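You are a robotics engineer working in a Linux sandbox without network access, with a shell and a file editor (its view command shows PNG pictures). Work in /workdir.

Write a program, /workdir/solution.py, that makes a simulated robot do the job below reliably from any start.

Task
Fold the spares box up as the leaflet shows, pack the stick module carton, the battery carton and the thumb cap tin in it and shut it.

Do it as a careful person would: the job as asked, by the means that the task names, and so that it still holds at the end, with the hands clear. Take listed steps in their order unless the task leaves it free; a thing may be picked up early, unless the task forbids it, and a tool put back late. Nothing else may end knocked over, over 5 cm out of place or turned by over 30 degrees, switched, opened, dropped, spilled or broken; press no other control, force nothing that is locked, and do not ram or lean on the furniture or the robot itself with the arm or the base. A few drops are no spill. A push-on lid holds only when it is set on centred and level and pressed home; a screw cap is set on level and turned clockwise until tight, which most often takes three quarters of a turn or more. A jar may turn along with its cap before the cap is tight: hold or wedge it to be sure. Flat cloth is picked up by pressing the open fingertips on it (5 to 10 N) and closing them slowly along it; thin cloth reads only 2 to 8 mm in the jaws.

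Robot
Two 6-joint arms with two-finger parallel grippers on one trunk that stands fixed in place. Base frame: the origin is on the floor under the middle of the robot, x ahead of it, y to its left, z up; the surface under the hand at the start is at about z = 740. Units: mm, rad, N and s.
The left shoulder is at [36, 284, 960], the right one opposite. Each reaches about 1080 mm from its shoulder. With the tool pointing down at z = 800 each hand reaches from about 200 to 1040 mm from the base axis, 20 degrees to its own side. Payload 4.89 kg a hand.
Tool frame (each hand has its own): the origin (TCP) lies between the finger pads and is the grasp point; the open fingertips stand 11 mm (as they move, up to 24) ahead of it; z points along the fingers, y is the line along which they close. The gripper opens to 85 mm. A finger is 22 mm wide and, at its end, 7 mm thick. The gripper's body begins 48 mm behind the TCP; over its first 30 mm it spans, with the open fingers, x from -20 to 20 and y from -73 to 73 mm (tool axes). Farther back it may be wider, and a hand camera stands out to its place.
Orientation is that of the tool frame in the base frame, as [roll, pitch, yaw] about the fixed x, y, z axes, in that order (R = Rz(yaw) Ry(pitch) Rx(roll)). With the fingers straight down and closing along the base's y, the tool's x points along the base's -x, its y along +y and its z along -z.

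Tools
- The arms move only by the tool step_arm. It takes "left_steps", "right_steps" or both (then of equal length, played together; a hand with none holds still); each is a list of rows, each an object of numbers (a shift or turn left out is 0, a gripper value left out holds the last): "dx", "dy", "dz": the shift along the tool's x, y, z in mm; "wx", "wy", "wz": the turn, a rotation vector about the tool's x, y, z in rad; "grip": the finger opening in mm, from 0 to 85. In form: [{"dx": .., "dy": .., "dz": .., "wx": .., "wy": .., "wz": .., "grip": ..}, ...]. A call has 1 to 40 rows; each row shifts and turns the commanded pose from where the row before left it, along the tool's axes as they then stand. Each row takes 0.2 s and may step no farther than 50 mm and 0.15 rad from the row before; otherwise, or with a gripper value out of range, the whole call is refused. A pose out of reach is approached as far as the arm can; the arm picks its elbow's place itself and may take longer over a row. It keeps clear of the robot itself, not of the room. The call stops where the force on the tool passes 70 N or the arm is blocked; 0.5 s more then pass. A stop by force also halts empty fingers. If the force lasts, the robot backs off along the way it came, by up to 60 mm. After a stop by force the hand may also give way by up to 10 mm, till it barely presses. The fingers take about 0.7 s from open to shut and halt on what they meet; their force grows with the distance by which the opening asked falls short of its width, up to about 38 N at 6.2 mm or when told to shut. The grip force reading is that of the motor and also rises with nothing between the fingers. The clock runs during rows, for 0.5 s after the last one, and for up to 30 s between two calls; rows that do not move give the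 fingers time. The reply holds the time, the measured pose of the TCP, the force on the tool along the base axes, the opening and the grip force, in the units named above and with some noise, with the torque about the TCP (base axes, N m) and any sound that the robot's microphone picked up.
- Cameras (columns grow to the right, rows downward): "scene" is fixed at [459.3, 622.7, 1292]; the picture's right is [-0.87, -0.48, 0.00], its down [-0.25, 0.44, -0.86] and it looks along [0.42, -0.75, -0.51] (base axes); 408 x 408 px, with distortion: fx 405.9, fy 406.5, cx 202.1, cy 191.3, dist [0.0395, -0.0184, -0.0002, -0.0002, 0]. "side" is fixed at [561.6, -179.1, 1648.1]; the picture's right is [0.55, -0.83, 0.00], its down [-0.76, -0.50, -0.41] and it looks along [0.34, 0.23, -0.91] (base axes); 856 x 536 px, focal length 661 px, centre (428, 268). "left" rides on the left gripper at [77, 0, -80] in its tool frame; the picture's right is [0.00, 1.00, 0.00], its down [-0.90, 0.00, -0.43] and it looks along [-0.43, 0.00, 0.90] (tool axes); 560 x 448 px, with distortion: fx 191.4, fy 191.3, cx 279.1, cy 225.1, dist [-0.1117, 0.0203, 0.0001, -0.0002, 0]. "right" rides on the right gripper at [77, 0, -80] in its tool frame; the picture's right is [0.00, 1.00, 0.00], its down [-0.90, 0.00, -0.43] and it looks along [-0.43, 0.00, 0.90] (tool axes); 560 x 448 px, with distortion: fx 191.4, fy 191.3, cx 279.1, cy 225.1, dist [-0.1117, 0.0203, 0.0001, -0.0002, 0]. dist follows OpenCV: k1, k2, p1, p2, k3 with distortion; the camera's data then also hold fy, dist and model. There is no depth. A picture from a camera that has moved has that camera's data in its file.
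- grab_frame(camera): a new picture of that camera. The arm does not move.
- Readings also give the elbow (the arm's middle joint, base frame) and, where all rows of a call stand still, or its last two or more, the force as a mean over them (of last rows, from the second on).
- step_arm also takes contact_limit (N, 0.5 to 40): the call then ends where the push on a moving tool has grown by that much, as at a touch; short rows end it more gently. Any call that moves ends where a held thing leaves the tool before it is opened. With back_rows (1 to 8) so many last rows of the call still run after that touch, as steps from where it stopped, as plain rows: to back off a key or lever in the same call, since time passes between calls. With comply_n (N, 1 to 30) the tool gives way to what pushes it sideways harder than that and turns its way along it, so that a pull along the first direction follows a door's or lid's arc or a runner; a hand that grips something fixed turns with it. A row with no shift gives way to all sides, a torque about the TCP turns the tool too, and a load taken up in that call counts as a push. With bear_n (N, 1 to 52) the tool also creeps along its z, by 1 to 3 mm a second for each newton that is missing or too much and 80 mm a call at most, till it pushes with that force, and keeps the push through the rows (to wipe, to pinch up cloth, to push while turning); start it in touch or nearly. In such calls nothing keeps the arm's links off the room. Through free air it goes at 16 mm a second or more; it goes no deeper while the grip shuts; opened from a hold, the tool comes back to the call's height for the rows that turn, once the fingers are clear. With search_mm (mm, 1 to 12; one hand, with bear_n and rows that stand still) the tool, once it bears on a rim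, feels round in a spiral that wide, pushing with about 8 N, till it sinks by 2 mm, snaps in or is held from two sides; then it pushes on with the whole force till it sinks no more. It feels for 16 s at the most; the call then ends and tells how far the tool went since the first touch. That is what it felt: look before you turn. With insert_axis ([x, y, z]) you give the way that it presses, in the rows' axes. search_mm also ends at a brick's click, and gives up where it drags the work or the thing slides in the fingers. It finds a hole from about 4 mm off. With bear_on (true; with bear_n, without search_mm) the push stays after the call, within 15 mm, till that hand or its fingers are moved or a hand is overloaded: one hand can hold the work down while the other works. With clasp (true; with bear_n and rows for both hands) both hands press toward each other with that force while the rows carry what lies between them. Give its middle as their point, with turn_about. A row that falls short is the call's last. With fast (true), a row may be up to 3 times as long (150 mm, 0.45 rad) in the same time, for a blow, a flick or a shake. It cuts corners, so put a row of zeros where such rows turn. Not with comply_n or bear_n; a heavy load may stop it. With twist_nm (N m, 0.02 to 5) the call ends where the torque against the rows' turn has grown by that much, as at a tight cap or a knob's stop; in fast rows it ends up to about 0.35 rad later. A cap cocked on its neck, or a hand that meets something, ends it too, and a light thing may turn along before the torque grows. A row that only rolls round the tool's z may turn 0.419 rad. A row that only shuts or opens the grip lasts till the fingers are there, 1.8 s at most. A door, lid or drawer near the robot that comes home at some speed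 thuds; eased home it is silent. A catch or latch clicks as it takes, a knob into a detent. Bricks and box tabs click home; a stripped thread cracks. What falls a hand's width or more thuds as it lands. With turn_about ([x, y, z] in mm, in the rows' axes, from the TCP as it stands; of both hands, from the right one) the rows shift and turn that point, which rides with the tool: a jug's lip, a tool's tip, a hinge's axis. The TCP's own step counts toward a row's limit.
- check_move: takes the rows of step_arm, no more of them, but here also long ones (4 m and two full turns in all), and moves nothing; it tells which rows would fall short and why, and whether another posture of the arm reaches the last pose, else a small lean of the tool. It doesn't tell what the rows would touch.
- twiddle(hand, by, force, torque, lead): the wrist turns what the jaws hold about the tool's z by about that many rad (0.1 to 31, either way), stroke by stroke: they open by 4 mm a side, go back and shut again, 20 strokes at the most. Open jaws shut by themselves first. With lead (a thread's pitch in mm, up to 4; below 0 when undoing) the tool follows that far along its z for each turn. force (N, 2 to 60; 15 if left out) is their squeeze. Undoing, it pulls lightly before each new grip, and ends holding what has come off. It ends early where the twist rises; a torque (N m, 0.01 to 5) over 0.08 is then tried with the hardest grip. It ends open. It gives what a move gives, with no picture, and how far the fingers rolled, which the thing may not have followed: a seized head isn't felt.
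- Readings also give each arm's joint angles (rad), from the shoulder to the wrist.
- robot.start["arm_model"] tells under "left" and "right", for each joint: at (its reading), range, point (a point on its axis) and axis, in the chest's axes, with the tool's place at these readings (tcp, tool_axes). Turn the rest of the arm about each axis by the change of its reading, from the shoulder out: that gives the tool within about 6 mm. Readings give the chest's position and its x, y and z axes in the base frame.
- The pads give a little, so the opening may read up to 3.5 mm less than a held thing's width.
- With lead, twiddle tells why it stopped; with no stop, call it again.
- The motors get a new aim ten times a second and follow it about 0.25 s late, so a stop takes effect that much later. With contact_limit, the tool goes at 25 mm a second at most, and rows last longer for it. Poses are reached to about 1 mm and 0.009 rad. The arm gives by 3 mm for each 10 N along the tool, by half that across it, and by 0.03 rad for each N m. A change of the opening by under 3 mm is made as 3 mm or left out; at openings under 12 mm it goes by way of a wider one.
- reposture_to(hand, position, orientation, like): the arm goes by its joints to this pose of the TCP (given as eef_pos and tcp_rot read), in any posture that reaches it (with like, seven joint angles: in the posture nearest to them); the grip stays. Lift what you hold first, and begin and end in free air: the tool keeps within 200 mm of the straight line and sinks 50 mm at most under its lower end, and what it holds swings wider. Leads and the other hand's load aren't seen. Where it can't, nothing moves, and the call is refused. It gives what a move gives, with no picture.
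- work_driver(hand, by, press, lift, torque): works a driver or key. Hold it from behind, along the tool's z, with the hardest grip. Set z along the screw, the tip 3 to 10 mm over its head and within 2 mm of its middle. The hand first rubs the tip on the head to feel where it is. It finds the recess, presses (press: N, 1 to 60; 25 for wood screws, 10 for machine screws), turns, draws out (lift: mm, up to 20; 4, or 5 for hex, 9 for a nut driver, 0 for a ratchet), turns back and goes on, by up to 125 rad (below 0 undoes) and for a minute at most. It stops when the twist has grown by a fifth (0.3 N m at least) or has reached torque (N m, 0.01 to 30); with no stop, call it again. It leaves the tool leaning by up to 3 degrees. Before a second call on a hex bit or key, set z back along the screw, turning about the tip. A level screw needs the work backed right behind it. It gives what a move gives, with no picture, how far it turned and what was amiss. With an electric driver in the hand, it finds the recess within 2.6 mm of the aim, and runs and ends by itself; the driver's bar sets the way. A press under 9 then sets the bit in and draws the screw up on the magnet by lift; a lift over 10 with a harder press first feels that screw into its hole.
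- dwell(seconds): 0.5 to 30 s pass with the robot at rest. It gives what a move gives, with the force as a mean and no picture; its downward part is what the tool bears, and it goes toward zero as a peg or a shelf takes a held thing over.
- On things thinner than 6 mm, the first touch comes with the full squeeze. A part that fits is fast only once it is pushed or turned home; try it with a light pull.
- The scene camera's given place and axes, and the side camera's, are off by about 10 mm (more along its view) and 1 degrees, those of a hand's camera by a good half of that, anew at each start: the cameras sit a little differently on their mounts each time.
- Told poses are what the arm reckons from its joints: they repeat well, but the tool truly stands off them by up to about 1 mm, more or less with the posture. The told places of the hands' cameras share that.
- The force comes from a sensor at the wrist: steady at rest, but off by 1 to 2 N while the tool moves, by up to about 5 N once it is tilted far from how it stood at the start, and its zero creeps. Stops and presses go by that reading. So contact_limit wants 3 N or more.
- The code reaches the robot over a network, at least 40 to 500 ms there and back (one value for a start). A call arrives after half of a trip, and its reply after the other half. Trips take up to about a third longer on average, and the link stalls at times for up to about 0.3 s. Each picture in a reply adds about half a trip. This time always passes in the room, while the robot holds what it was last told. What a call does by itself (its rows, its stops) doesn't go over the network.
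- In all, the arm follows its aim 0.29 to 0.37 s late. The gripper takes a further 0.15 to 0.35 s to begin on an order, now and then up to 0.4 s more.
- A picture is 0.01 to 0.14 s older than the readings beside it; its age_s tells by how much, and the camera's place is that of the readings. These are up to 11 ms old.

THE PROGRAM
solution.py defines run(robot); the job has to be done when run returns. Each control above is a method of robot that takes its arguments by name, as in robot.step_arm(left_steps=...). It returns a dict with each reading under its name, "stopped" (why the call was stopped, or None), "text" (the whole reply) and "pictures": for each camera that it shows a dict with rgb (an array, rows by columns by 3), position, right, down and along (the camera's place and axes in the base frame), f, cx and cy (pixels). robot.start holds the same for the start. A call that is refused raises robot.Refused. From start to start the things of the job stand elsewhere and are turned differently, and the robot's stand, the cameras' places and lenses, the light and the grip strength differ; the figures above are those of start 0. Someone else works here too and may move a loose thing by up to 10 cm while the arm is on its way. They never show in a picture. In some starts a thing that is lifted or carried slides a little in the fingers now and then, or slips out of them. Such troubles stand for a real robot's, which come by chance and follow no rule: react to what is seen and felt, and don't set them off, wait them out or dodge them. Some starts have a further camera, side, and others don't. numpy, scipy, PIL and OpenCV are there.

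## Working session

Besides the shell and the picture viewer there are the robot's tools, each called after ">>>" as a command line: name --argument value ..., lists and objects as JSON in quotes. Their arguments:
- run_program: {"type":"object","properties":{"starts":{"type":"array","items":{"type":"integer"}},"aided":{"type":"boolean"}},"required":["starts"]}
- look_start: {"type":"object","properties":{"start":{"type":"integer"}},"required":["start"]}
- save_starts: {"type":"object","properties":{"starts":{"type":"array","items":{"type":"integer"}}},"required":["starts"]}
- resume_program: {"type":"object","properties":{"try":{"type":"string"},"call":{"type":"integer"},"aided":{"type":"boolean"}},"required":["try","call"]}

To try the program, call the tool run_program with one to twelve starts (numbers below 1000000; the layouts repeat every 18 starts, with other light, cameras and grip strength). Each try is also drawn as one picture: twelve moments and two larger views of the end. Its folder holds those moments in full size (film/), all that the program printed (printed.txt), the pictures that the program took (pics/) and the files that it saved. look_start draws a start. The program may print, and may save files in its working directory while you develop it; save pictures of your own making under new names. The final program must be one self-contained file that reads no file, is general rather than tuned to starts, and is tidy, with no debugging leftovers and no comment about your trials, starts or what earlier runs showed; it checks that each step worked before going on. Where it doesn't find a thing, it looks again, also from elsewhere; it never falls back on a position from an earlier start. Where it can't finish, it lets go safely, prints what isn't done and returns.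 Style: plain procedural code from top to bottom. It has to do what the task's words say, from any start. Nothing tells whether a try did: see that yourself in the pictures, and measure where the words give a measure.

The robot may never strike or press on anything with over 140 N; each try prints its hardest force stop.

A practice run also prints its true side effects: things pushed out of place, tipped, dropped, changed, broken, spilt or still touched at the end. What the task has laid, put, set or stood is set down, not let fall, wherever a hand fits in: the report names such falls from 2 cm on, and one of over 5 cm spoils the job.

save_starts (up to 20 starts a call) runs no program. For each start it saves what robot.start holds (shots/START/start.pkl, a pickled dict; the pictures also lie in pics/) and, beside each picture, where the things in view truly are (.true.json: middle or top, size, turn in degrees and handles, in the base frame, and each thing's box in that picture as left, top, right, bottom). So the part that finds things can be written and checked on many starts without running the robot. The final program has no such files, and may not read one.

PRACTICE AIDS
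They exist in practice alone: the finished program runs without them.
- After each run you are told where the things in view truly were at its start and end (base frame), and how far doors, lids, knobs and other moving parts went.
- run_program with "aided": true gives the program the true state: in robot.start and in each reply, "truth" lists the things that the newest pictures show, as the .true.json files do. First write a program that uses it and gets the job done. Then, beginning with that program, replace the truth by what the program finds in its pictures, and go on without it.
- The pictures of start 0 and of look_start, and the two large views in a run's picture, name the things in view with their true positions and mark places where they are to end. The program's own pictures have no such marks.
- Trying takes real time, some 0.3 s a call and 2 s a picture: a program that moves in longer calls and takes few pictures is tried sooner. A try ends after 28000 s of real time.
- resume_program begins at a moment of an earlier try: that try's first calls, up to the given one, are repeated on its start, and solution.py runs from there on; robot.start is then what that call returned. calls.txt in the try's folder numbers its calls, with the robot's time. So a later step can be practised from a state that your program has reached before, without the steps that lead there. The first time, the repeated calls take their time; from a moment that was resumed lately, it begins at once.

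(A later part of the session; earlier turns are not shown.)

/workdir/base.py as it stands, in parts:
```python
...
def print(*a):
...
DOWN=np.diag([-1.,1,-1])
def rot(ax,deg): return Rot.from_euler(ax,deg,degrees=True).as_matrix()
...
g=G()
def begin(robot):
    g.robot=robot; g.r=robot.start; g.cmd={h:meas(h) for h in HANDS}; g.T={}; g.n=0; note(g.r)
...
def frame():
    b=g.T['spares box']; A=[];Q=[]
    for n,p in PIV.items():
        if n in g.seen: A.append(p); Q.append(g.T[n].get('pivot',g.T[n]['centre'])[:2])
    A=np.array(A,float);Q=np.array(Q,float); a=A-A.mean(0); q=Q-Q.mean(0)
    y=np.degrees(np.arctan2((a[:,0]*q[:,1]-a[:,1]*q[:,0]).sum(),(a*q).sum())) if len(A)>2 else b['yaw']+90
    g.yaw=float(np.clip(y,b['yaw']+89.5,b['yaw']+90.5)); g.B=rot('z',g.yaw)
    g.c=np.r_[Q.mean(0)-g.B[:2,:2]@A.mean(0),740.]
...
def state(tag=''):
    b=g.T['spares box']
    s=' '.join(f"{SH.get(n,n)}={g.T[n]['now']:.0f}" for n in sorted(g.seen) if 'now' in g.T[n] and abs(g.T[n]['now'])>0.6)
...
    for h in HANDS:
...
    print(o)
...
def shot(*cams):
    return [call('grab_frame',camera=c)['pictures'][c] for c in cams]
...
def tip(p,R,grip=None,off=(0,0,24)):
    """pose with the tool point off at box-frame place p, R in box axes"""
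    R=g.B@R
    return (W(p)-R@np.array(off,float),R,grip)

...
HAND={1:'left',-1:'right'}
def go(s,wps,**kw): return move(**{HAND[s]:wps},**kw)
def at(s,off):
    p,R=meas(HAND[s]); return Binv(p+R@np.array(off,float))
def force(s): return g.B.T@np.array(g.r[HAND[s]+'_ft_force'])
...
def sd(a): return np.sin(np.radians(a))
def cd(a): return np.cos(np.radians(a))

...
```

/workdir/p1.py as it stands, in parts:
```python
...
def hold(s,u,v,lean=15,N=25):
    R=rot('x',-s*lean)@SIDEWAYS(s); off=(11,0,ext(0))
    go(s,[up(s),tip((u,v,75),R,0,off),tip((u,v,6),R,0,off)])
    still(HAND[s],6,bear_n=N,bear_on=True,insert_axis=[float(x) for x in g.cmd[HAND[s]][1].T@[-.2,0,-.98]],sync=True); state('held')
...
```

```bash
cd /workdir && ls && cat base.py && cat p1.py
```

```text
L
base.py
dev.py
e1.py
e2.py
kin.py
mont.py
p1.py
pics
runs
shots
solution.py
start0
v
import numpy as np, pickle, time
np.set_printoptions(suppress=True)
LOG=open('log.txt','w')
def print(*a):
    LOG.write(' '.join(map(str,a))+'\n'); LOG.flush()
from scipy.spatial.transform import Rotation as Rot
HANDS=('left','right')
DOWN=np.diag([-1.,1,-1])
def rot(ax,deg): return Rot.from_euler(ax,deg,degrees=True).as_matrix()
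class G: pass
g=G()
def begin(robot):
    g.robot=robot; g.r=robot.start; g.cmd={h:meas(h) for h in HANDS}; g.T={}; g.n=0; note(g.r)
def note(r):
    for t in r.get('truth',[]): g.T[t['name'].replace('spares box ','')]=t
    g.seen=[t['name'].replace('spares box ','') for t in r.get('truth',[])]
def meas(h): return np.array(g.r[h+'_eef_pos'],float), Rot.from_euler('xyz', g.r[h+'_tcp_rot']).as_matrix()
PIV={'spares box':(0,0),'front wall':(-61.7,0),'back wall':(61.8,0),'left side':(0,86.4),'right side':(0,-86.4)}
def frame():
    b=g.T['spares box']; A=[];Q=[]
    for n,p in PIV.items():
        if n in g.seen: A.append(p); Q.append(g.T[n].get('pivot',g.T[n]['centre'])[:2])
    A=np.array(A,float);Q=np.array(Q,float); a=A-A.mean(0); q=Q-Q.mean(0)
    y=np.degrees(np.arctan2((a[:,0]*q[:,1]-a[:,1]*q[:,0]).sum(),(a*q).sum())) if len(A)>2 else b['yaw']+90
    g.yaw=float(np.clip(y,b['yaw']+89.5,b['yaw']+90.5)); g.B=rot('z',g.yaw)
    g.c=np.r_[Q.mean(0)-g.B[:2,:2]@A.mean(0),740.]
def W(p): return g.c+g.B@np.array(p,float)
def Binv(p): return g.B.T@(np.array(p)-g.c)
SH={'left side':'Ls','right side':'Rs','left front ear':'Lfe','right front ear':'Rfe','left back ear':'Lbe','right back ear':'Rbe','front wall':'fw','wall top':'wt','inner wall':'iw','back wall':'bw','lid':'lid','left lid wing':'Lw','right lid wing':'Rw'}
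def state(tag=''):
    b=g.T['spares box']
    s=' '.join(f"{SH.get(n,n)}={g.T[n]['now']:.0f}" for n in sorted(g.seen) if 'now' in g.T[n] and abs(g.T[n]['now'])>0.6)
    o=f"[{g.n}] {tag} t={g.r['t']:.0f} box={tuple(map(int,b['centre']))} {b['yaw']+90:.0f}/{b['tilt']} {s}"
    for h in HANDS:
        o+=f" | {h[0]} {Binv(meas(h)[0]).round(1)} F={(g.B.T@np.array(g.r[h+'_ft_force'])).round(1)} w={g.r[h+'_width']}"
    print(o)
def call(name,**kw):
    r=getattr(g.robot,name)(**kw); g.n+=1; note(r)
    if 'left_eef_pos' in r: g.r=r
    if name=='step_arm' and r['stopped'] and 'as much as was asked' in r['stopped']: return r
    for l in r['text'].split('\n'):
        if not l.startswith(('t:','left_','right_','chest','left joints allow','right joints allow','stops so far')) and name!='grab_frame': print('   >',l[:60] if 'as much as was asked' in l else l[:300])
    return r
def shot(*cams):
    return [call('grab_frame',camera=c)['pictures'][c] for c in cams]
def balls(p,R,w):
    e=ext(w); k=64+9*w/85; S=[]
    for y in (-1,1):
        S+=[(x,y*(w/2+3),e-z,5) for x in (-7,7) for z in (4,14,24,34)]
        S+=[(0,y*(w/2+14),e-46,14),(0,y*((w/2+14+k-14)/2),(e-46-58)/2,15),(0,y*(k-13),-60,15),(0,y*(k-25),-78,18),(0,y*22,-62,21)]
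    S+=[(0,0,z,r) for z,r in ((-88,38),(-110,40),(-135,43),(-165,43),(-195,43),(-225,47),(-255,47),(-275,45))]
    S+=[(82,0,-90,24),(60,0,-108,14)]
    S=np.array(S,float); return p+S[:,:3]@R.T,S[:,3]
def gap(a,b):
    (P,r),(Q,q)=balls(*a),balls(*b)
    return (np.linalg.norm(P[:,None]-Q[None],axis=2)-r[:,None]-q[None]).min()
def move(left=None,right=None,speed=150,turn=0.6,sync=False,**kw):
    """each: list of (p,R,grip) in the base frame"""
    plans={h:w for h,w in (('left',left),('right',right)) if w}
    cur={h:g.cmd[h] for h in plans}; rows={h:[] for h in plans}
    wd={h:g.r[h+'_width'] for h in HANDS}; track={h:[(*g.cmd[h],wd[h])] for h in HANDS}
    for i in range(max(len(w) for w in plans.values())):
        tg={h:w[min(i,len(w)-1)] for h,w in plans.items()}
        n=max(int(np.ceil(max(np.linalg.norm(tg[h][0]-cur[h][0])/(speed*.2),Rot.from_matrix(cur[h][1].T@tg[h][1]).magnitude()/(turn*.2),1e-6))) for h in plans)
        for h in plans:
            p0,R=cur[h]; p1,R1,grip=tg[h]; rv=Rot.from_matrix(R.T@R1).as_rotvec()/n
            for k in range(n):
                d=R.T@(p1-p0)/n
                row=dict(zip(('dx','dy','dz','wx','wy','wz'),map(float,np.r_[d,rv])))
                if grip is not None: row['grip']=wd[h]=float(grip)
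                rows[h].append(row); R=R@Rot.from_rotvec(rv).as_matrix()
                track[h].append((p0+(p1-p0)*(k+1)/n,R,wd[h]))
            cur[h]=(np.array(p1,float),R1)
    N=len(next(iter(rows.values())))
    m=min(gap(*[track[h][min(i,len(track[h])-1)] for h in HANDS]) for i in range(N+1))
    if m<8: print('   ! hand gap',round(m,1))
    if m<-4: raise Exception('hands would meet')
    for a in range(0,N,40):
        r=call('step_arm',**{h+'_steps':rows[h][a:a+40] for h in plans},**kw)
        if r['stopped']: break
    for h in plans: g.cmd[h]=meas(h) if sync else cur[h]
    if r['stopped']:
        if "row's line" in r['stopped']:
            for h in plans:
                P=np.array([t[0] for t in track[h]]); q=meas(h)[0]; best=None
                for i in range(N):
                    d=P[i+1]-P[i]; t=np.clip((q-P[i])@d/max(d@d,1e-9),0,1); e=np.linalg.norm(P[i]+t*d-q)
                    if best is None or e<best[0]: best=(e,P[i]+t*d,track[h][i+round(t)][1])
                g.cmd[h]=best[1:]
        else:
            for h in HANDS: g.cmd[h]=meas(h)
            if 'left the tool' not in r['stopped']: raise Exception(r['stopped'])
            if not kw: return move(**{h:w[-1:] for h,w in plans.items()},speed=speed,turn=turn)
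    return r
def still(h,n,grip=None,**kw):
    return move(**{h:[(g.cmd[h][0],g.cmd[h][1],grip)]*n},**kw)
def tip(p,R,grip=None,off=(0,0,24)):
    """pose with the tool point off at box-frame place p, R in box axes"""
    R=g.B@R
    return (W(p)-R@np.array(off,float),R,grip)

def ext(w): return np.sqrt(57.15**2-(w/2-5.7)**2)-33.5
HAND={1:'left',-1:'right'}
def go(s,wps,**kw): return move(**{HAND[s]:wps},**kw)
def at(s,off):
    p,R=meas(HAND[s]); return Binv(p+R@np.array(off,float))
def force(s): return g.B.T@np.array(g.r[HAND[s]+'_ft_force'])
def shift(s,d,grip=None,**kw):
    p,R=g.cmd[HAND[s]]; return go(s,[(p+g.B@np.array(d,float),R,grip)],**kw)
def rest(s,n=3,grip=None): return still(HAND[s],n,grip)
def sd(a): return np.sin(np.radians(a))
def cd(a): return np.cos(np.radians(a))

def touch(s,dz=-25,limit=3):
    return shift(s,(0,0,dz),speed=15,contact_limit=limit)
def park(s,grip=None):
    return tip((-20,s*230,130),DOWN,grip)
def up(s,z=95,grip=None):
    p,R=g.cmd[HAND[s]]; return (np.r_[p[:2],max(p[2],740+z)],R,grip)
def away(s,v=150):
    p,R,_=up(s); q=Binv(p); q[1]=s*max(s*q[1],v); go(s,[(p,R,None),(W(q),R,None)])
def SIDEWAYS(s): return rot('z',-s*90)@DOWN
def drag(x,y,yaw=0):
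    off=(0,0,ext(0)); both=lambda f,**kw: move(left=f(1),right=f(-1),**kw)
    for k in range(5):
        frame(); d=np.array([x,y])-g.c[:2]; a=yaw-g.yaw
        print('drag err',d.round(1),round(a,1))
        if np.abs(d).max()<5 and abs(a)<2: break
        both(lambda s:[tip((20,s*108,40 if k else 120),DOWN,0,off),tip((20,s*108,5),DOWN,0,off)])
        both(lambda s:[tip((19,s*108,-3),DOWN,0,off)],speed=25)
        def to(s):
            p,R=g.cmd[HAND[s]]; c=W((20,s*108,0)); c1=np.r_[x,y,740]+rot('z',yaw)@np.array([20.,s*108,0]); e=c1-c; n=np.linalg.norm(e)
            return [(p+e*(1.08+2.5/max(n,2.5)),rot('z',a)@R,0)]
        both(to,speed=30,turn=.25); state('dragged')
        both(lambda s:[up(s,50)])
    both(lambda s:[tip((0,s*150,70),SIDEWAYS(s),0,off)])
def hold(s,u,v,lean=15,N=25):
    R=rot('x',-s*lean)@SIDEWAYS(s); off=(11,0,ext(0))
    go(s,[up(s),tip((u,v,75),R,0,off),tip((u,v,6),R,0,off)])
    still(HAND[s],6,bear_n=N,bear_on=True,insert_axis=[float(x) for x in g.cmd[HAND[s]][1].T@[-.2,0,-.98]],sync=True); state('held')
def flap(s,name,H,out,L,top,R0,side,w=60,rr=.72):
    """H: point on hinge (u,v); out: unit 2-vector; side: sign of tool y of the working finger"""
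    H=np.array(H,float); out=np.array(out,float); off=(0,side*w/2,ext(w))
    P=lambda d,z,R=R0: tip(np.r_[H+out*d,z],R,w,off)
    go(s,[up(s),P(L+9,70),P(L+9,5)])
    go(s,[P(L+9,-6)],speed=15,contact_limit=3)
    z=at(s,off)[2]+.3
    go(s,[P(L+9,z)])
    go(s,[P(L-8,z)],speed=10,contact_limit=4)
    e=(at(s,off)[:2]-H)@out; print('edge',name,round(e-L,1),'z',round(z,1)); h=e-L
    path=[P(e-4,z)]*2+[P(h+L*cd(a)-4+a/15,z+L*sd(a)) for a in (4,8,13,19,26,34,42,50)]
    go(s,path,speed=25); state(name+' 50')
    path=[P(h+L*cd(a)+1.25*sd(a),z+L*sd(52)) for a in (65,80)]
    path+=[P(h+rr*L*cd(a)+1.25*sd(a),z+1.25+rr*L*sd(a)-1.25*cd(a)) for a in np.linspace(95,top,5)]
    go(s,path+path[-1:]*2,speed=40); state(name+' top')
    go(s,[P(h+5,z+L*.8),P(h+L*.6,z+L*.8),P(h+L*.6,70)],speed=80); state(name+' rest')
def side(s,top=140):
    flap(s,'side',(0,s*86.4),(0,s),43.5,top,rot('x',-s*5)@DOWN,s)
def ear(s,e,wf=22):
    w=48; R=DOWN
    def P(du,dv,z=14,w=w):
        # du: finger middle beyond the hinge; dv: inner pad inside of the hinge
        return tip((e*(58.2+du),s*(86.4-dv),z),R,w,(0,-s*w/2,ext(w)))
    go(s,[up(s),P(34,-32,70),P(34,-32)])
    go(s,[P(34,5),P(28,20),P(16,28)],speed=50); state('ear 70')
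    go(s,[P(-5,29),P(-30,28)],speed=50); state('ear 120')
    go(s,[P(-38,24,w=36),P(-41,wf-1.25,w=wf)],speed=25); rest(s); state('ear top')
    go(s,[P(-41,wf+10,w=w)],speed=30); rest(s,2)
    go(s,[P(-25,32),P(0,32),P(18,30),P(18,30,70)],speed=60); state('ear rest')
def run(robot):
    begin(robot); frame()
    drag(660,10); shot('side'); frame(); state('placed')
    for s in (1,-1):
        hold(-s,0,-s*62 if s==1 else -s*55)
        frame(); side(s)
        away(s); away(-s); state(); 
    shot('side')
    for s in (1,-1):
        hold(-s,0,-s*50); frame()
        for e in (-1,1): ear(s,e)
        away(s); away(-s); state()
    move(left=[park(1)],right=[park(-1)])
    shot('scene','left','right','side'); state('end')
```

```bash
cd /workdir && cat dev.py kin.py mont.py L; ls runs; ls runs/011*; ls shots/0 shots/0/pics
```

```text
import numpy as np, cv2, pickle, json
from PIL import Image
def proj(pic,P):
    P=np.asarray(P,float); d=P-np.array(pic['position'])
    x=d@np.array(pic['right']); y=d@np.array(pic['down']); z=d@np.array(pic['along'])
    z=np.where(z>1,z,np.nan)
    x=x/z;y=y/z
    k=pic.get('dist',[0,0,0,0,0]); r2=x*x+y*y
    s=1+k[0]*r2+k[1]*r2*r2+k[4]*r2**3
    xd=x*s+2*k[2]*x*y+k[3]*(r2+2*x*x); yd=y*s+k[2]*(r2+2*y*y)+2*k[3]*x*y
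    return np.stack([pic['f']*xd+pic['cx'],pic.get('fy',pic['f'])*yd+pic['cy']],-1)
def load(path):
    d=json.load(open(path[:-4]+'.json')); d['rgb']=np.array(Image.open(path).convert('RGB')); return d
def rect(pic,c,yaw,z,u0,u1,v0,v1,s):
    # u up in image, v to the left
    U,V=np.meshgrid(np.arange(u1,u0,-1/s),np.arange(v1,v0,-1/s),indexing='ij')
    a=np.radians(yaw); P=np.stack([c[0]+U*np.cos(a)-V*np.sin(a),c[1]+U*np.sin(a)+V*np.cos(a),np.full_like(U,z)],-1)
    m=np.nan_to_num(proj(pic,P),nan=-1).astype(np.float32)
    return cv2.remap(pic['rgb'],m[...,0],m[...,1],cv2.INTER_CUBIC)
import numpy as np, pickle
from scipy.spatial.transform import Rotation as Rot
S=pickle.load(open('/workdir/shots/0/start.pkl','rb')); AM=S['arm_model']; CH=np.array([0,0,960.])
J=[0,1,3,4,5,6]
def fk(h,q,full=False):
    m=AM[h]; R=np.eye(3); t=np.zeros(3); pts=[];axs=[]
    for j in J:
        a=np.array(m['axis'][j]);a=a/np.linalg.norm(a); p=np.array(m['point'][j])
        pts.append(R@p+t+CH); axs.append(R@a)
        Rj=Rot.from_rotvec(a*(q[j]-m['at'][j])).as_matrix()
        t=R@(p-Rj@p)+t; R=R@Rj
    P=R@np.array(m['tcp'])+t+CH; T=R@np.array(m['tool_axes']).T
    return (P,T,np.array(pts),np.array(axs)) if full else (P,T)
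def ik(h,p,R,q0=None,it=60):
    m=AM[h]; q=np.array(m['at'] if q0 is None else q0,float); rg=np.array(m['range'])
    for i in range(it):
        P,T,pts,axs=fk(h,q,True)
        e=np.r_[(p-P)/300,Rot.from_matrix(R@T.T).as_rotvec()]
        if np.linalg.norm(e)<1e-4: break
        Jm=np.vstack([np.cross(axs,P-pts).T/300,axs.T])
        dq=np.linalg.solve(Jm.T@Jm+1e-4*np.eye(6),Jm.T@e); dq*=min(1,0.3/np.abs(dq).max())
        q[J]+=dq; q=np.clip(q,rg[:,0],rg[:,1])
    return q,np.linalg.norm(e)*300
if __name__=='__main__':
    D=np.diag([-1.,1,-1])
    for h,s in (('left',1),('right',-1)):
      for lean in (0,15,30,45):
        for y in (-100,0,100,200):
            R=Rot.from_euler('y',-lean,degrees=True).as_matrix()@D
            x=700
            while ik(h,np.array([x,s*y,765.]),R)[1]<0.5: x+=10
            print(h,lean,y,x-10,end=' | ')
        print()
      break
import sys
from PIL import Image
# usage: mont.py out cols scale files...
out,cols,sc=sys.argv[1],int(sys.argv[2]),float(sys.argv[3]); fs=sys.argv[4:]
ims=[Image.open(f).convert('RGB') for f in fs]
ims=[i.resize((int(i.width*sc),int(i.height*sc)),Image.LANCZOS) for i in ims]
w=max(i.width for i in ims);h=max(i.height for i in ims)
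W=Image.new('RGB',(w*cols,h*((len(ims)+cols-1)//cols)))
for k,i in enumerate(ims): W.paste(i,((k%cols)*w,(k//cols)*h))
W.save(out)
#!/bin/bash
cat $(ls -d /workdir/runs/* | tail -1)/log.txt
002_start0
003_start0
004_start0
005_start0
006_start0
007_start0
008_start0
009_start0
010_start3
011_start0
calls.txt
film
film.png
log.txt
pics
printed.txt
solution.py
shots/0:
pics
start.pkl

shots/0/pics:
000_left.json
000_left.png
000_left.true.json
000_right.json
000_right.png
000_right.true.json
000_scene.json
000_scene.png
000_scene.true.json
000_side.json
000_side.png
000_side.true.json
```

View /workdir/start0/pics/000_side.png

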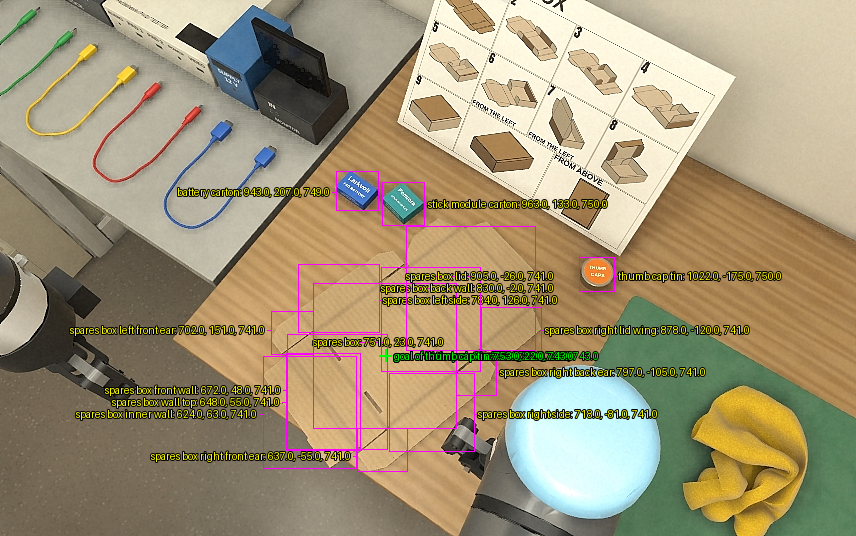

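View /workdir/runs/011_start0/film.png

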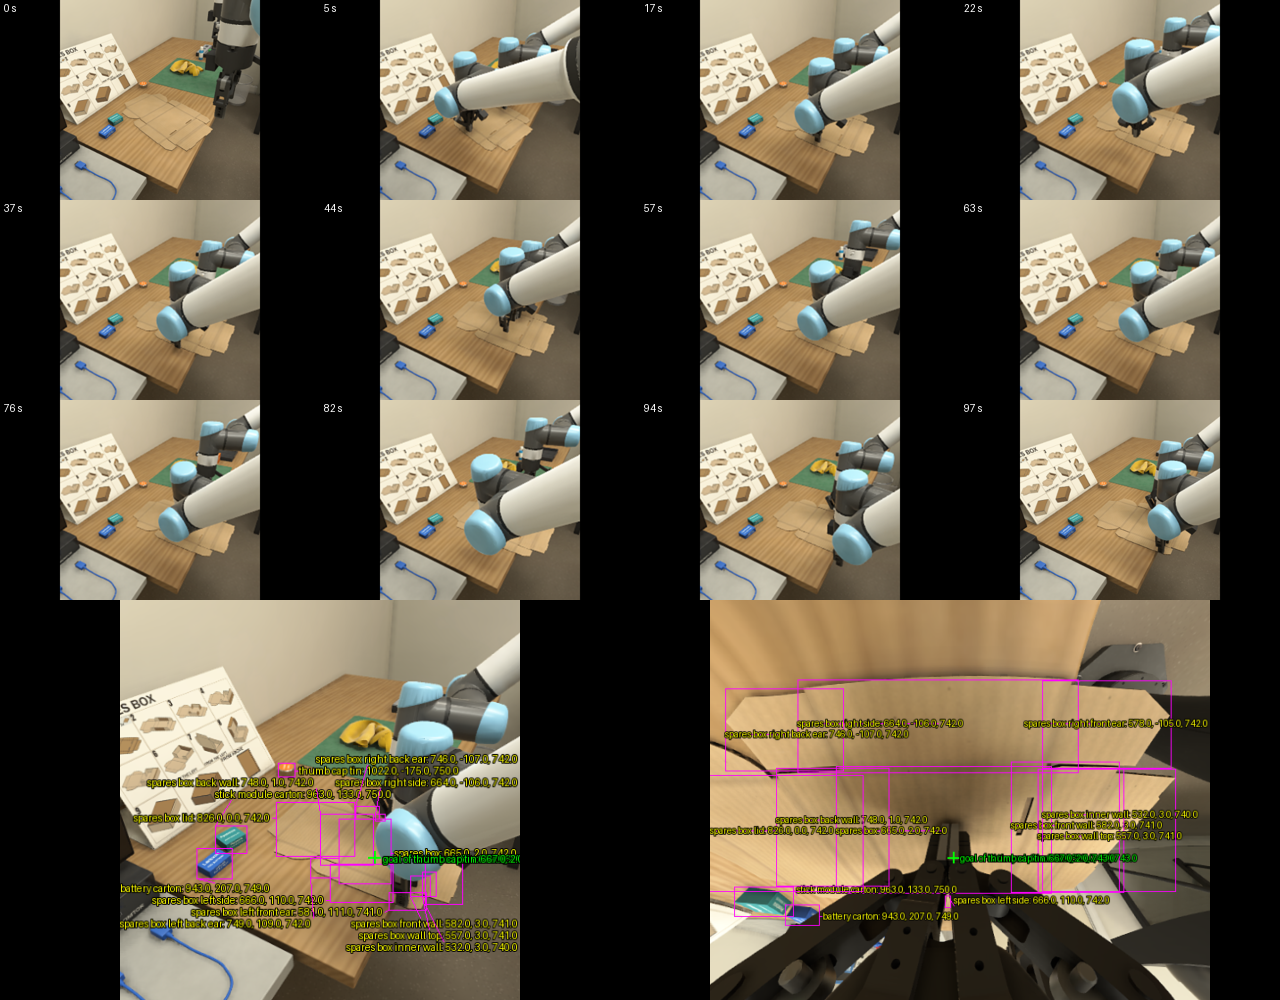

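```bash
cd /workdir && cat runs/011_start0/log.txt; cat runs/011_start0/calls.txt | cut -c1-150; echo; cat runs/006_start0/log.txt | cut -c1-220 | head -70; sed -n '/^def run/,$p' runs/006_start0/solution.py
```

```text
drag err [-91.  -12.6] 17.5
[3] dragged t=11 box=(670, 14, 741) -5/0  | l [-106.3   66.    26.1] F=[ 4.8  1.1 11.1] w=0.0 | r [ -37.4 -138.4   26.1] F=[ 3.   3.7 10.7] w=0.0
drag err [-9.2 -4. ] 5.4
[7] dragged t=17 box=(663, 10, 741) -2/0  | l [ -1.5 103.9  26. ] F=[5.2 0.6 9.9] w=0.0 | r [  21.1 -110.5   26. ] F=[-1.8  4.4 11. ] w=0.0
drag err [-2.8 -0.4] 1.3
[10] placed t=22 box=(663, 10, 742) -1/0  | l [ -0.1 149.7  93.7] F=[ 0.1 -0.2 -0.2] w=0.0 | r [   0.1 -149.7   93.9] F=[ 0.  -0.1  0.2] w=0.0
[12] held t=27 box=(663, 10, 741) -1/0  | l [ -0.6 149.7  93.9] F=[ 0.  -0.1 -0.1] w=0.0 | r [ -1.4 -57.6  27.8] F=[-1.4 -1.3 27. ] w=0.0
edge side -0.8 z 0.9
[17] side 50 t=41 box=(663, 10, 741) -1/0 Ls=1 | l [-0.7 84.5 54.7] F=[-0.2  0.1 -0.2] w=60.1 | r [ -1.4 -57.6  27.8] F=[-1.2 -1.4 26.4] w=0.0
[18] side top t=44 box=(663, 10, 741) -1/0 Ls=1 | l [-0.6 34.  43.6] F=[ 0.1 -0.3  0. ] w=60.1 | r [ -1.4 -57.6  27.8] F=[-1.4 -1.6 26.6] w=0.0
[19] side rest t=47 box=(663, 10, 741) -1/0 Ls=1 | l [ 0.6 83.2 89.1] F=[-0.4 -0.  -0.4] w=60.1 | r [ -1.3 -57.6  27.8] F=[-0.8 -1.3 25.7] w=0.0
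[21]  t=51 box=(663, 10, 741) -1/0 Ls=1 | l [  0.7 150.   93.2] F=[ 0.3 -0.1 -0.3] w=60.1 | r [  -4.1 -150.3   82.6] F=[-0.9 -0.  -0.3] w=0.0
[23] held t=59 box=(663, 10, 741) -1/0 Ls=1 | l [-0.9 50.1 27.4] F=[-2.8  1.9 25.9] w=0.0 | r [  -4.1 -150.    82.8] F=[-0.8  0.2 -0.3] w=0.0
edge side 8.2 z 0.6
[28] side 50 t=71 box=(663, 10, 741) -1/0 Ls=1 | l [-0.6 50.5 27.4] F=[-2.5  1.6 25.6] w=0.0 | r [ -2.6 -93.6  53.5] F=[-0.2 -0.5 -0.9] w=60.1
[29] side top t=74 box=(663, 10, 741) -1/0 Ls=1 | l [-0.6 50.4 27.4] F=[-2.7  1.7 25.9] w=0.0 | r [ -2.5 -43.1  41.9] F=[-0.5 -0.  -0.7] w=60.1
[30] side rest t=76 box=(663, 10, 741) -1/0 Ls=1 | l [-0.5 50.4 27.4] F=[-2.5  1.7 25.5] w=0.0 | r [ -2.5 -92.6  89.3] F=[ 0.   0.  -0.4] w=60.1
[32]  t=81 box=(663, 10, 741) -1/0 Ls=1 | l [ -2.2 149.5  82.2] F=[-0.6 -0.6 -0.6] w=0.0 | r [  -1.8 -148.9   92.5] F=[-0.1 -0.3 -0.2] w=60.1
[35] held t=89 box=(663, 10, 741) -1/0 Ls=1 | l [ -2.7 149.7  82.6] F=[-0.6 -0.6 -0.2] w=0.0 | r [ -2.9 -45.6  27.8] F=[-1.8 -0.9 26.9] w=0.0
   > stopped in row 8 (right hand): the force on the tool passed its limit at 70 N (the readings are from after the stop); the commanded pose is now the measured one
1 3.8 s step_arm
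2 5.2 s step_arm
3 10.8 s step_arm
4 12.1 s step_arm
5 13.8 s step_arm
6 15.1 s step_arm
7 17.0 s step_arm
8 18.1 s step_arm
9 21.9 s step_arm
10 22.2 s grab_frame
11 24.9 s step_arm
12 27.1 s step_arm
13 31.8 s step_arm
14 33.4 s step_arm
15 34.5 s step_arm
16 37.0 s step_arm
17 40.8 s step_arm
18 43.9 s step_arm
19 47.1 s step_arm
20 48.8 s step_arm
21 51.2 s step_arm
22 56.5 s step_arm
23 58.6 s step_arm
24 63.2 s step_arm
25 64.4 s step_arm
26 65.5 s step_arm
27 67.2 s step_arm
28 70.9 s step_arm
29 74.1 s step_arm
30 76.4 s step_arm
31 78.9 s step_arm
32 81.2 s step_arm
33 81.6 s grab_frame
34 87.1 s step_arm
35 89.2 s step_arm
36 94.4 s step_arm
37 97.0 s step_arm

[2] above t=4 box=(751, 23, 741) -18/0  | l [ -0.1 150.  173.9] F=[-0.5  0.2  0.4] w=85.3 | r [ -0.9 -70.4  30.6] F=[-0.5 -0.6  0.6] w=0.0
[3] held t=7 box=(753, 25, 741) -18/0  | l [ -1.  149.6 174.6] F=[-0.1  0.5  0.4] w=85.3 | r [  0.8 -65.5  25.1] F=[-3.5 -9.  24. ] w=0.0
   > stopped in row 6 (left hand): the force on the tool changed 
touch [ -1.13288624 139.77729729  -0.59294957]
   > stopped in row 8 (left hand): the force on the tool changed 
edge [  0.74593141 132.6619632   -0.51007624]
[8] lift t=19 box=(754, 26, 741) -17/0 Ls=31 | l [ 0.5 84.5 36.1] F=[0.7 8.7 0.2] w=85.7 | r [  1.1 -64.9  25. ] F=[-2.8 -7.5 23.4] w=0.0
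[9] push 20 t=21 box=(754, 25, 741) -18/0 Ls=46 | l [ 0.9 76.9 43. ] F=[-3.7 21.4 16.2] w=85.7 | r [  1.1 -65.2  25.1] F=[-1.8 -8.6 22.8] w=0.0
[10] back t=23 box=(754, 25, 741) -18/0 Ls=21 | l [-0.2 98.  26.2] F=[-0.3 -0.2 -0.1] w=85.3 | r [  1.2 -65.3  25.1] F=[-2.8 -8.8 23.7] w=0.0
[11] push 10 t=25 box=(754, 24, 741) -18/0 Ls=74 | l [-0.1 58.1 35.1] F=[-0.1  2.7  1.7] w=85.3 | r [  1.4 -65.9  25.1] F=[ -1.5 -10.6  22.2] w=0.0
[12] back t=27 box=(754, 25, 741) -18/0 Ls=37 | l [-0.6 87.3 25.6] F=[-0.1 -0.4 -0.3] w=85.3 | r [  1.4 -65.5  25.2] F=[-1.2 -9.6 22. ] w=0.0
[13] push 0 t=30 box=(754, 25, 741) -18/0 Ls=91 | l [-0.1 48.6 34. ] F=[ 1.   5.8 -0.4] w=85.3 | r [  1.3 -65.3  25.2] F=[-1.2 -9.2 22.2] w=0.0
[14] back t=32 box=(754, 25, 741) -18/0 Ls=46 | l [ 0.1 77.2 25.7] F=[ 0.2 -0.6 -0.1] w=85.3 | r [  1.4 -65.1  25.2] F=[-1.  -8.6 21.6] w=0.0
[15] push -5 t=35 box=(754, 25, 741) -18/0 Ls=108 | l [-0.6 43.5 34.2] F=[ 0.2  6.2 -1.7] w=85.3 | r [  1.4 -65.   25.2] F=[-3.5 -9.  24.1] w=0.0
[16] back t=37 box=(754, 25, 741) -18/0 Ls=55 | l [-0.2 72.7 36.8] F=[ 0.1  0.  -0.2] w=85.3 | r [  1.5 -64.9  25.2] F=[-3.  -8.7 24. ] w=0.0
[17] push -10 t=39 box=(754, 25, 741) -18/0 Ls=117 | l [-0.2 40.  35.9] F=[ 0.7  5.5 -0.6] w=85.3 | r [  1.5 -64.9  25. ] F=[-3.3 -8.4 24. ] w=0.0
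[18] back t=41 box=(754, 25, 741) -18/0 Ls=62 | l [-0.4 68.3 38.3] F=[-0.2 -0.2 -0.3] w=85.3 | r [  1.6 -64.8  25. ] F=[-1.7 -7.1 23.6] w=0.0
[19] push -15 t=44 box=(754, 25, 741) -18/0 Ls=128 | l [-0.1 35.2 37.1] F=[0.1 4.6 0.1] w=85.3 | r [  1.6 -64.8  25. ] F=[-1.5 -6.6 23.4] w=0.0
[20] back t=45 box=(754, 25, 741) -18/0 Ls=68 | l [-0.2 64.1 39.4] F=[-0.1 -0.3 -0.8] w=85.3 | r [  1.5 -64.7  25. ] F=[-1.8 -6.5 23.2] w=0.0
[21] later t=66 box=(755, 26, 741) -18/0 Ls=68 | l [-0.2 64.1 39.4] F=[ 0.1 -0.1 -0.6] w=85.3 | r [  1.7 -64.2  25. ] F=[-1.2 -5.4 23. ] w=0.0
[27] push -20 t=71 box=(755, 26, 741) -18/0 Ls=134 | l [-0.2 32.6 38.5] F=[ 0.2  9.1 -0.8] w=85.3 | r [  1.7 -64.4  24.9] F=[-1.1 -7.4 23.1] w=0.0
[28] back t=73 box=(755, 26, 741) -18/0 Ls=74 | l [-0.1 59.4 40.6] F=[-0.3 -0.3 -0.7] w=85.3 | r [  1.8 -64.1  25. ] F=[-1.1 -6.5 23.3] w=0.0
[29] push -25 t=76 box=(755, 25, 741) -18/0 Lbe=-7 Lfe=-7 Ls=138 | l [-0.3 31.3 38.5] F=[-1.1 16.2  0.9] w=85.3 | r [  1.8 -64.6  24.9] F=[-1.2 -8.8 22.7] w=0.0
[30] back t=78 box=(755, 25, 741) -18/0 Lbe=-1 Lfe=-1 Ls=78 | l [-0.  57.6 39.2] F=[-0.1 -0.8 -0.7] w=85.3 | r [  1.8 -64.2  25. ] F=[-1.1 -7.  22.8] w=0.0
[31] push -28 t=80 box=(755, 25, 741) -18/0 Lbe=-14 Lfe=-14 Ls=141 | l [ 0.5 30.4 37.1] F=[ 0.4 18.8  4.2] w=85.7 | r [  2.  -65.1  24.9] F=[-1.4 -9.9 23.3] w=0.0
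[32] back t=82 box=(755, 25, 741) -18/0 Lbe=-2 Lfe=-2 Ls=81 | l [-0.2 57.9 35.9] F=[-0.1 -0.8 -0.7] w=85.3 | r [  2.1 -64.7  25. ] F=[-1.3 -8.4 23.1] w=0.0
[33] push -30 t=85 box=(754, 24, 741) -18/0 Lbe=-19 Lfe=-19 Ls=144 | l [ 1.3 29.8 35.7] F=[-0.  21.3  6.7] w=85.7 | r [  2.  -66.2  25. ] F=[ -2.  -10.7  22.1] w=0.0
[34] back t=87 box=(755, 24, 741) -18/0 Lbe=-6 Lfe=-6 Ls=83 | l [-0.4 58.1 32. ] F=[-0.1 -0.8 -0.9] w=85.3 | r [  2.  -65.7  25.1] F=[-1.5 -8.9 22.4] w=0.0
[35] push -30 t=90 box=(754, 23, 741) -18/0 Lbe=-24 Lfe=-24 Ls=145 | l [ 1.4 29.6 33.5] F=[-0.5 20.3  7.6] w=85.7 | r [  2.2 -66.4  25.1] F=[ -0.9 -11.6  21.9] w=0.0
[36] back t=92 box=(755, 23, 741) -18/0 Lbe=-9 Lfe=-9 Ls=85 | l [-0.4 58.5 29.4] F=[-0.  -0.6 -0.9] w=85.3 | r [  2.2 -65.7  25.1] F=[-0.5 -9.  21.9] w=0.0
[37] later t=122 box=(755, 25, 741) -18/0 Lbe=-9 Lfe=-9 Ls=84 | l [-0.4 58.5 29.3] F=[ 0.1 -0.6 -0.9] w=85.3 | r [  2.1 -64.3  24.8] F=[ 0.5 -5.  23.4] w=0.0
def run(robot):
    begin(robot); frame(); g.yaw=-17.6; g.B=rot('z',g.yaw)
    RR=rot('x',20)@DOWN
    move(left=[tip((0,150,150),DOWN,85)],right=[tip((0,-62,150),RR,0),tip((0,-62,8),RR,0)])
    shot('side'); state('above')
    still('right',8,bear_n=25,bear_on=True,sync=True); state('held')
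    R0=rot('x',-5)@DOWN; grip=85; off=(0,42.5,11)
    move(left=[tip((0,140,40),R0,grip,off),tip((0,140,6),R0,grip,off)])
    move(left=[tip((0,140,-6),R0,grip,off)],speed=10,contact_limit=3)
    pt=lambda: Binv(meas('left')[0]+meas('left')[1]@np.array(off))
    z=pt()[2]; print('touch',pt())
    move(left=[tip((0,140,z+.3),R0,grip,off)])
    move(left=[tip((0,120,z+.3),R0,grip,off)],speed=8,contact_limit=4); print('edge',pt())
    v=pt()[1]; h=v-43.5
    move(left=[tip((0,v-4-43*(1-np.cos(np.radians(a))),z+.3+43*np.sin(np.radians(a))),R0,grip,off) for a in (0,0,3,6,9,12,16,20,25,30)],speed=20); state('lift')
    for vv,zz in ((20,20),(10,20),(0,20),(-5,20),(-10,20),(-15,20),(-20,20),(-25,18),(-28,14),(-30,10),(-30,7)):
        R=rot('x',-5-max(0,-vv)*.3)@DOWN
        move(left=[tip((0,h+vv,zz),R,grip,off)]*4,speed=40); state(f'push {vv}')
        move(left=[tip((0,h+max(vv+30,8),zz+2 if vv<0 else 12),R,grip,off)]*3,speed=60); state('back')
        if vv==-15: call('dwell',seconds=20); state('later'); shot('side','scene','left','right','side')
    call('dwell',seconds=30); state('later')
    shot('side','scene','left','right')
```

```bash
cd /workdir && cat >> base.py <<'EOF'
def release(s,dz=35):
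    p,R=g.cmd[HAND[s]]; go(s,[(p+[0,0,dz],R,None)]*3,sync=True)
EOF
python3 - <<'EOF'
s=open('/workdir/p1.py').read()
s=s[:s.index('def run(')]
s+='''
def trial(s,name,H,out,L,R0,side,w,dz,push,speed,amax=12):
    H=np.array(H,float); out=np.array(out,float); off=(0,side*w/2,ext(w))
    P=lambda d,z,R=R0: tip(np.r_[H+out*d,z],R,w,off)
    go(s,[P(L+9,25),P(L+9,5)]+[P(L+9,5)]*3,sync=True)
    go(s,[P(L+9,-6)],speed=15,contact_limit=3)
    z=at(s,off)[2]+dz; f0=force(s)[2]
    go(s,[P(L+9,z)]*2); f1=force(s)[2]
    go(s,[P(L-8,z)],speed=10,contact_limit=4)
    e=(at(s,off)[:2]-H)@out; h=e-L; f2=force(s).round(1); z2=at(s,off)[2]
    go(s,[P(e-push,z)]*3); f3=force(s).round(1); p3=at(s,off); w3=g.r[HAND[s]+'_width']
    go(s,[P(h+L*cd(a)-push,z+L*sd(a)) for a in (3,6,9,amax,amax)],speed=speed); a=g.T[name]['now']; f4=force(s).round(1); p4=at(s,off)
    go(s,[P(e-push,z+.5),P(L+9,z+1),P(L+9,25)],speed=40)
    print(f'w{w} dz{dz} push{push} sp{speed} | z {z:.1f} f {f0} {f1} edge {h:.1f} z {z2:.1f} {f2} | pushed {(p3[:2]-H)@out-L:.1f} z {p3[2]:.1f} {f3} w {w3} | ang {a} {f4} {(p4[:2]-H)@out-L:.1f} z {p4[2]:.1f} | rest',g.T[name]['now'])
def run(robot):
    begin(robot); shot('side'); frame()
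    hold(-1,0,-62); frame()
    for w,t,dz,push,sp in ((60,5,.3,4,25),(60,5,.3,2,25),(60,5,-.7,4,25),(60,3.5,-.3,3,25),(85,2.5,-.3,3,25),(85,5,.3,4,20),(85,5,.3,6,20),(85,2.5,.3,6,20),(85,5,1,4,20)):
        print('tilt',t); trial(1,'left side',(0,86.4),(0,1),43.5,rot('x',-t)@DOWN,1,w,dz,push,sp)
    shot('side'); state('end')
'''
open('/workdir/e3.py','w').write(s)
EOF
cat base.py e3.py > solution.py
```

```text
(no output)
```

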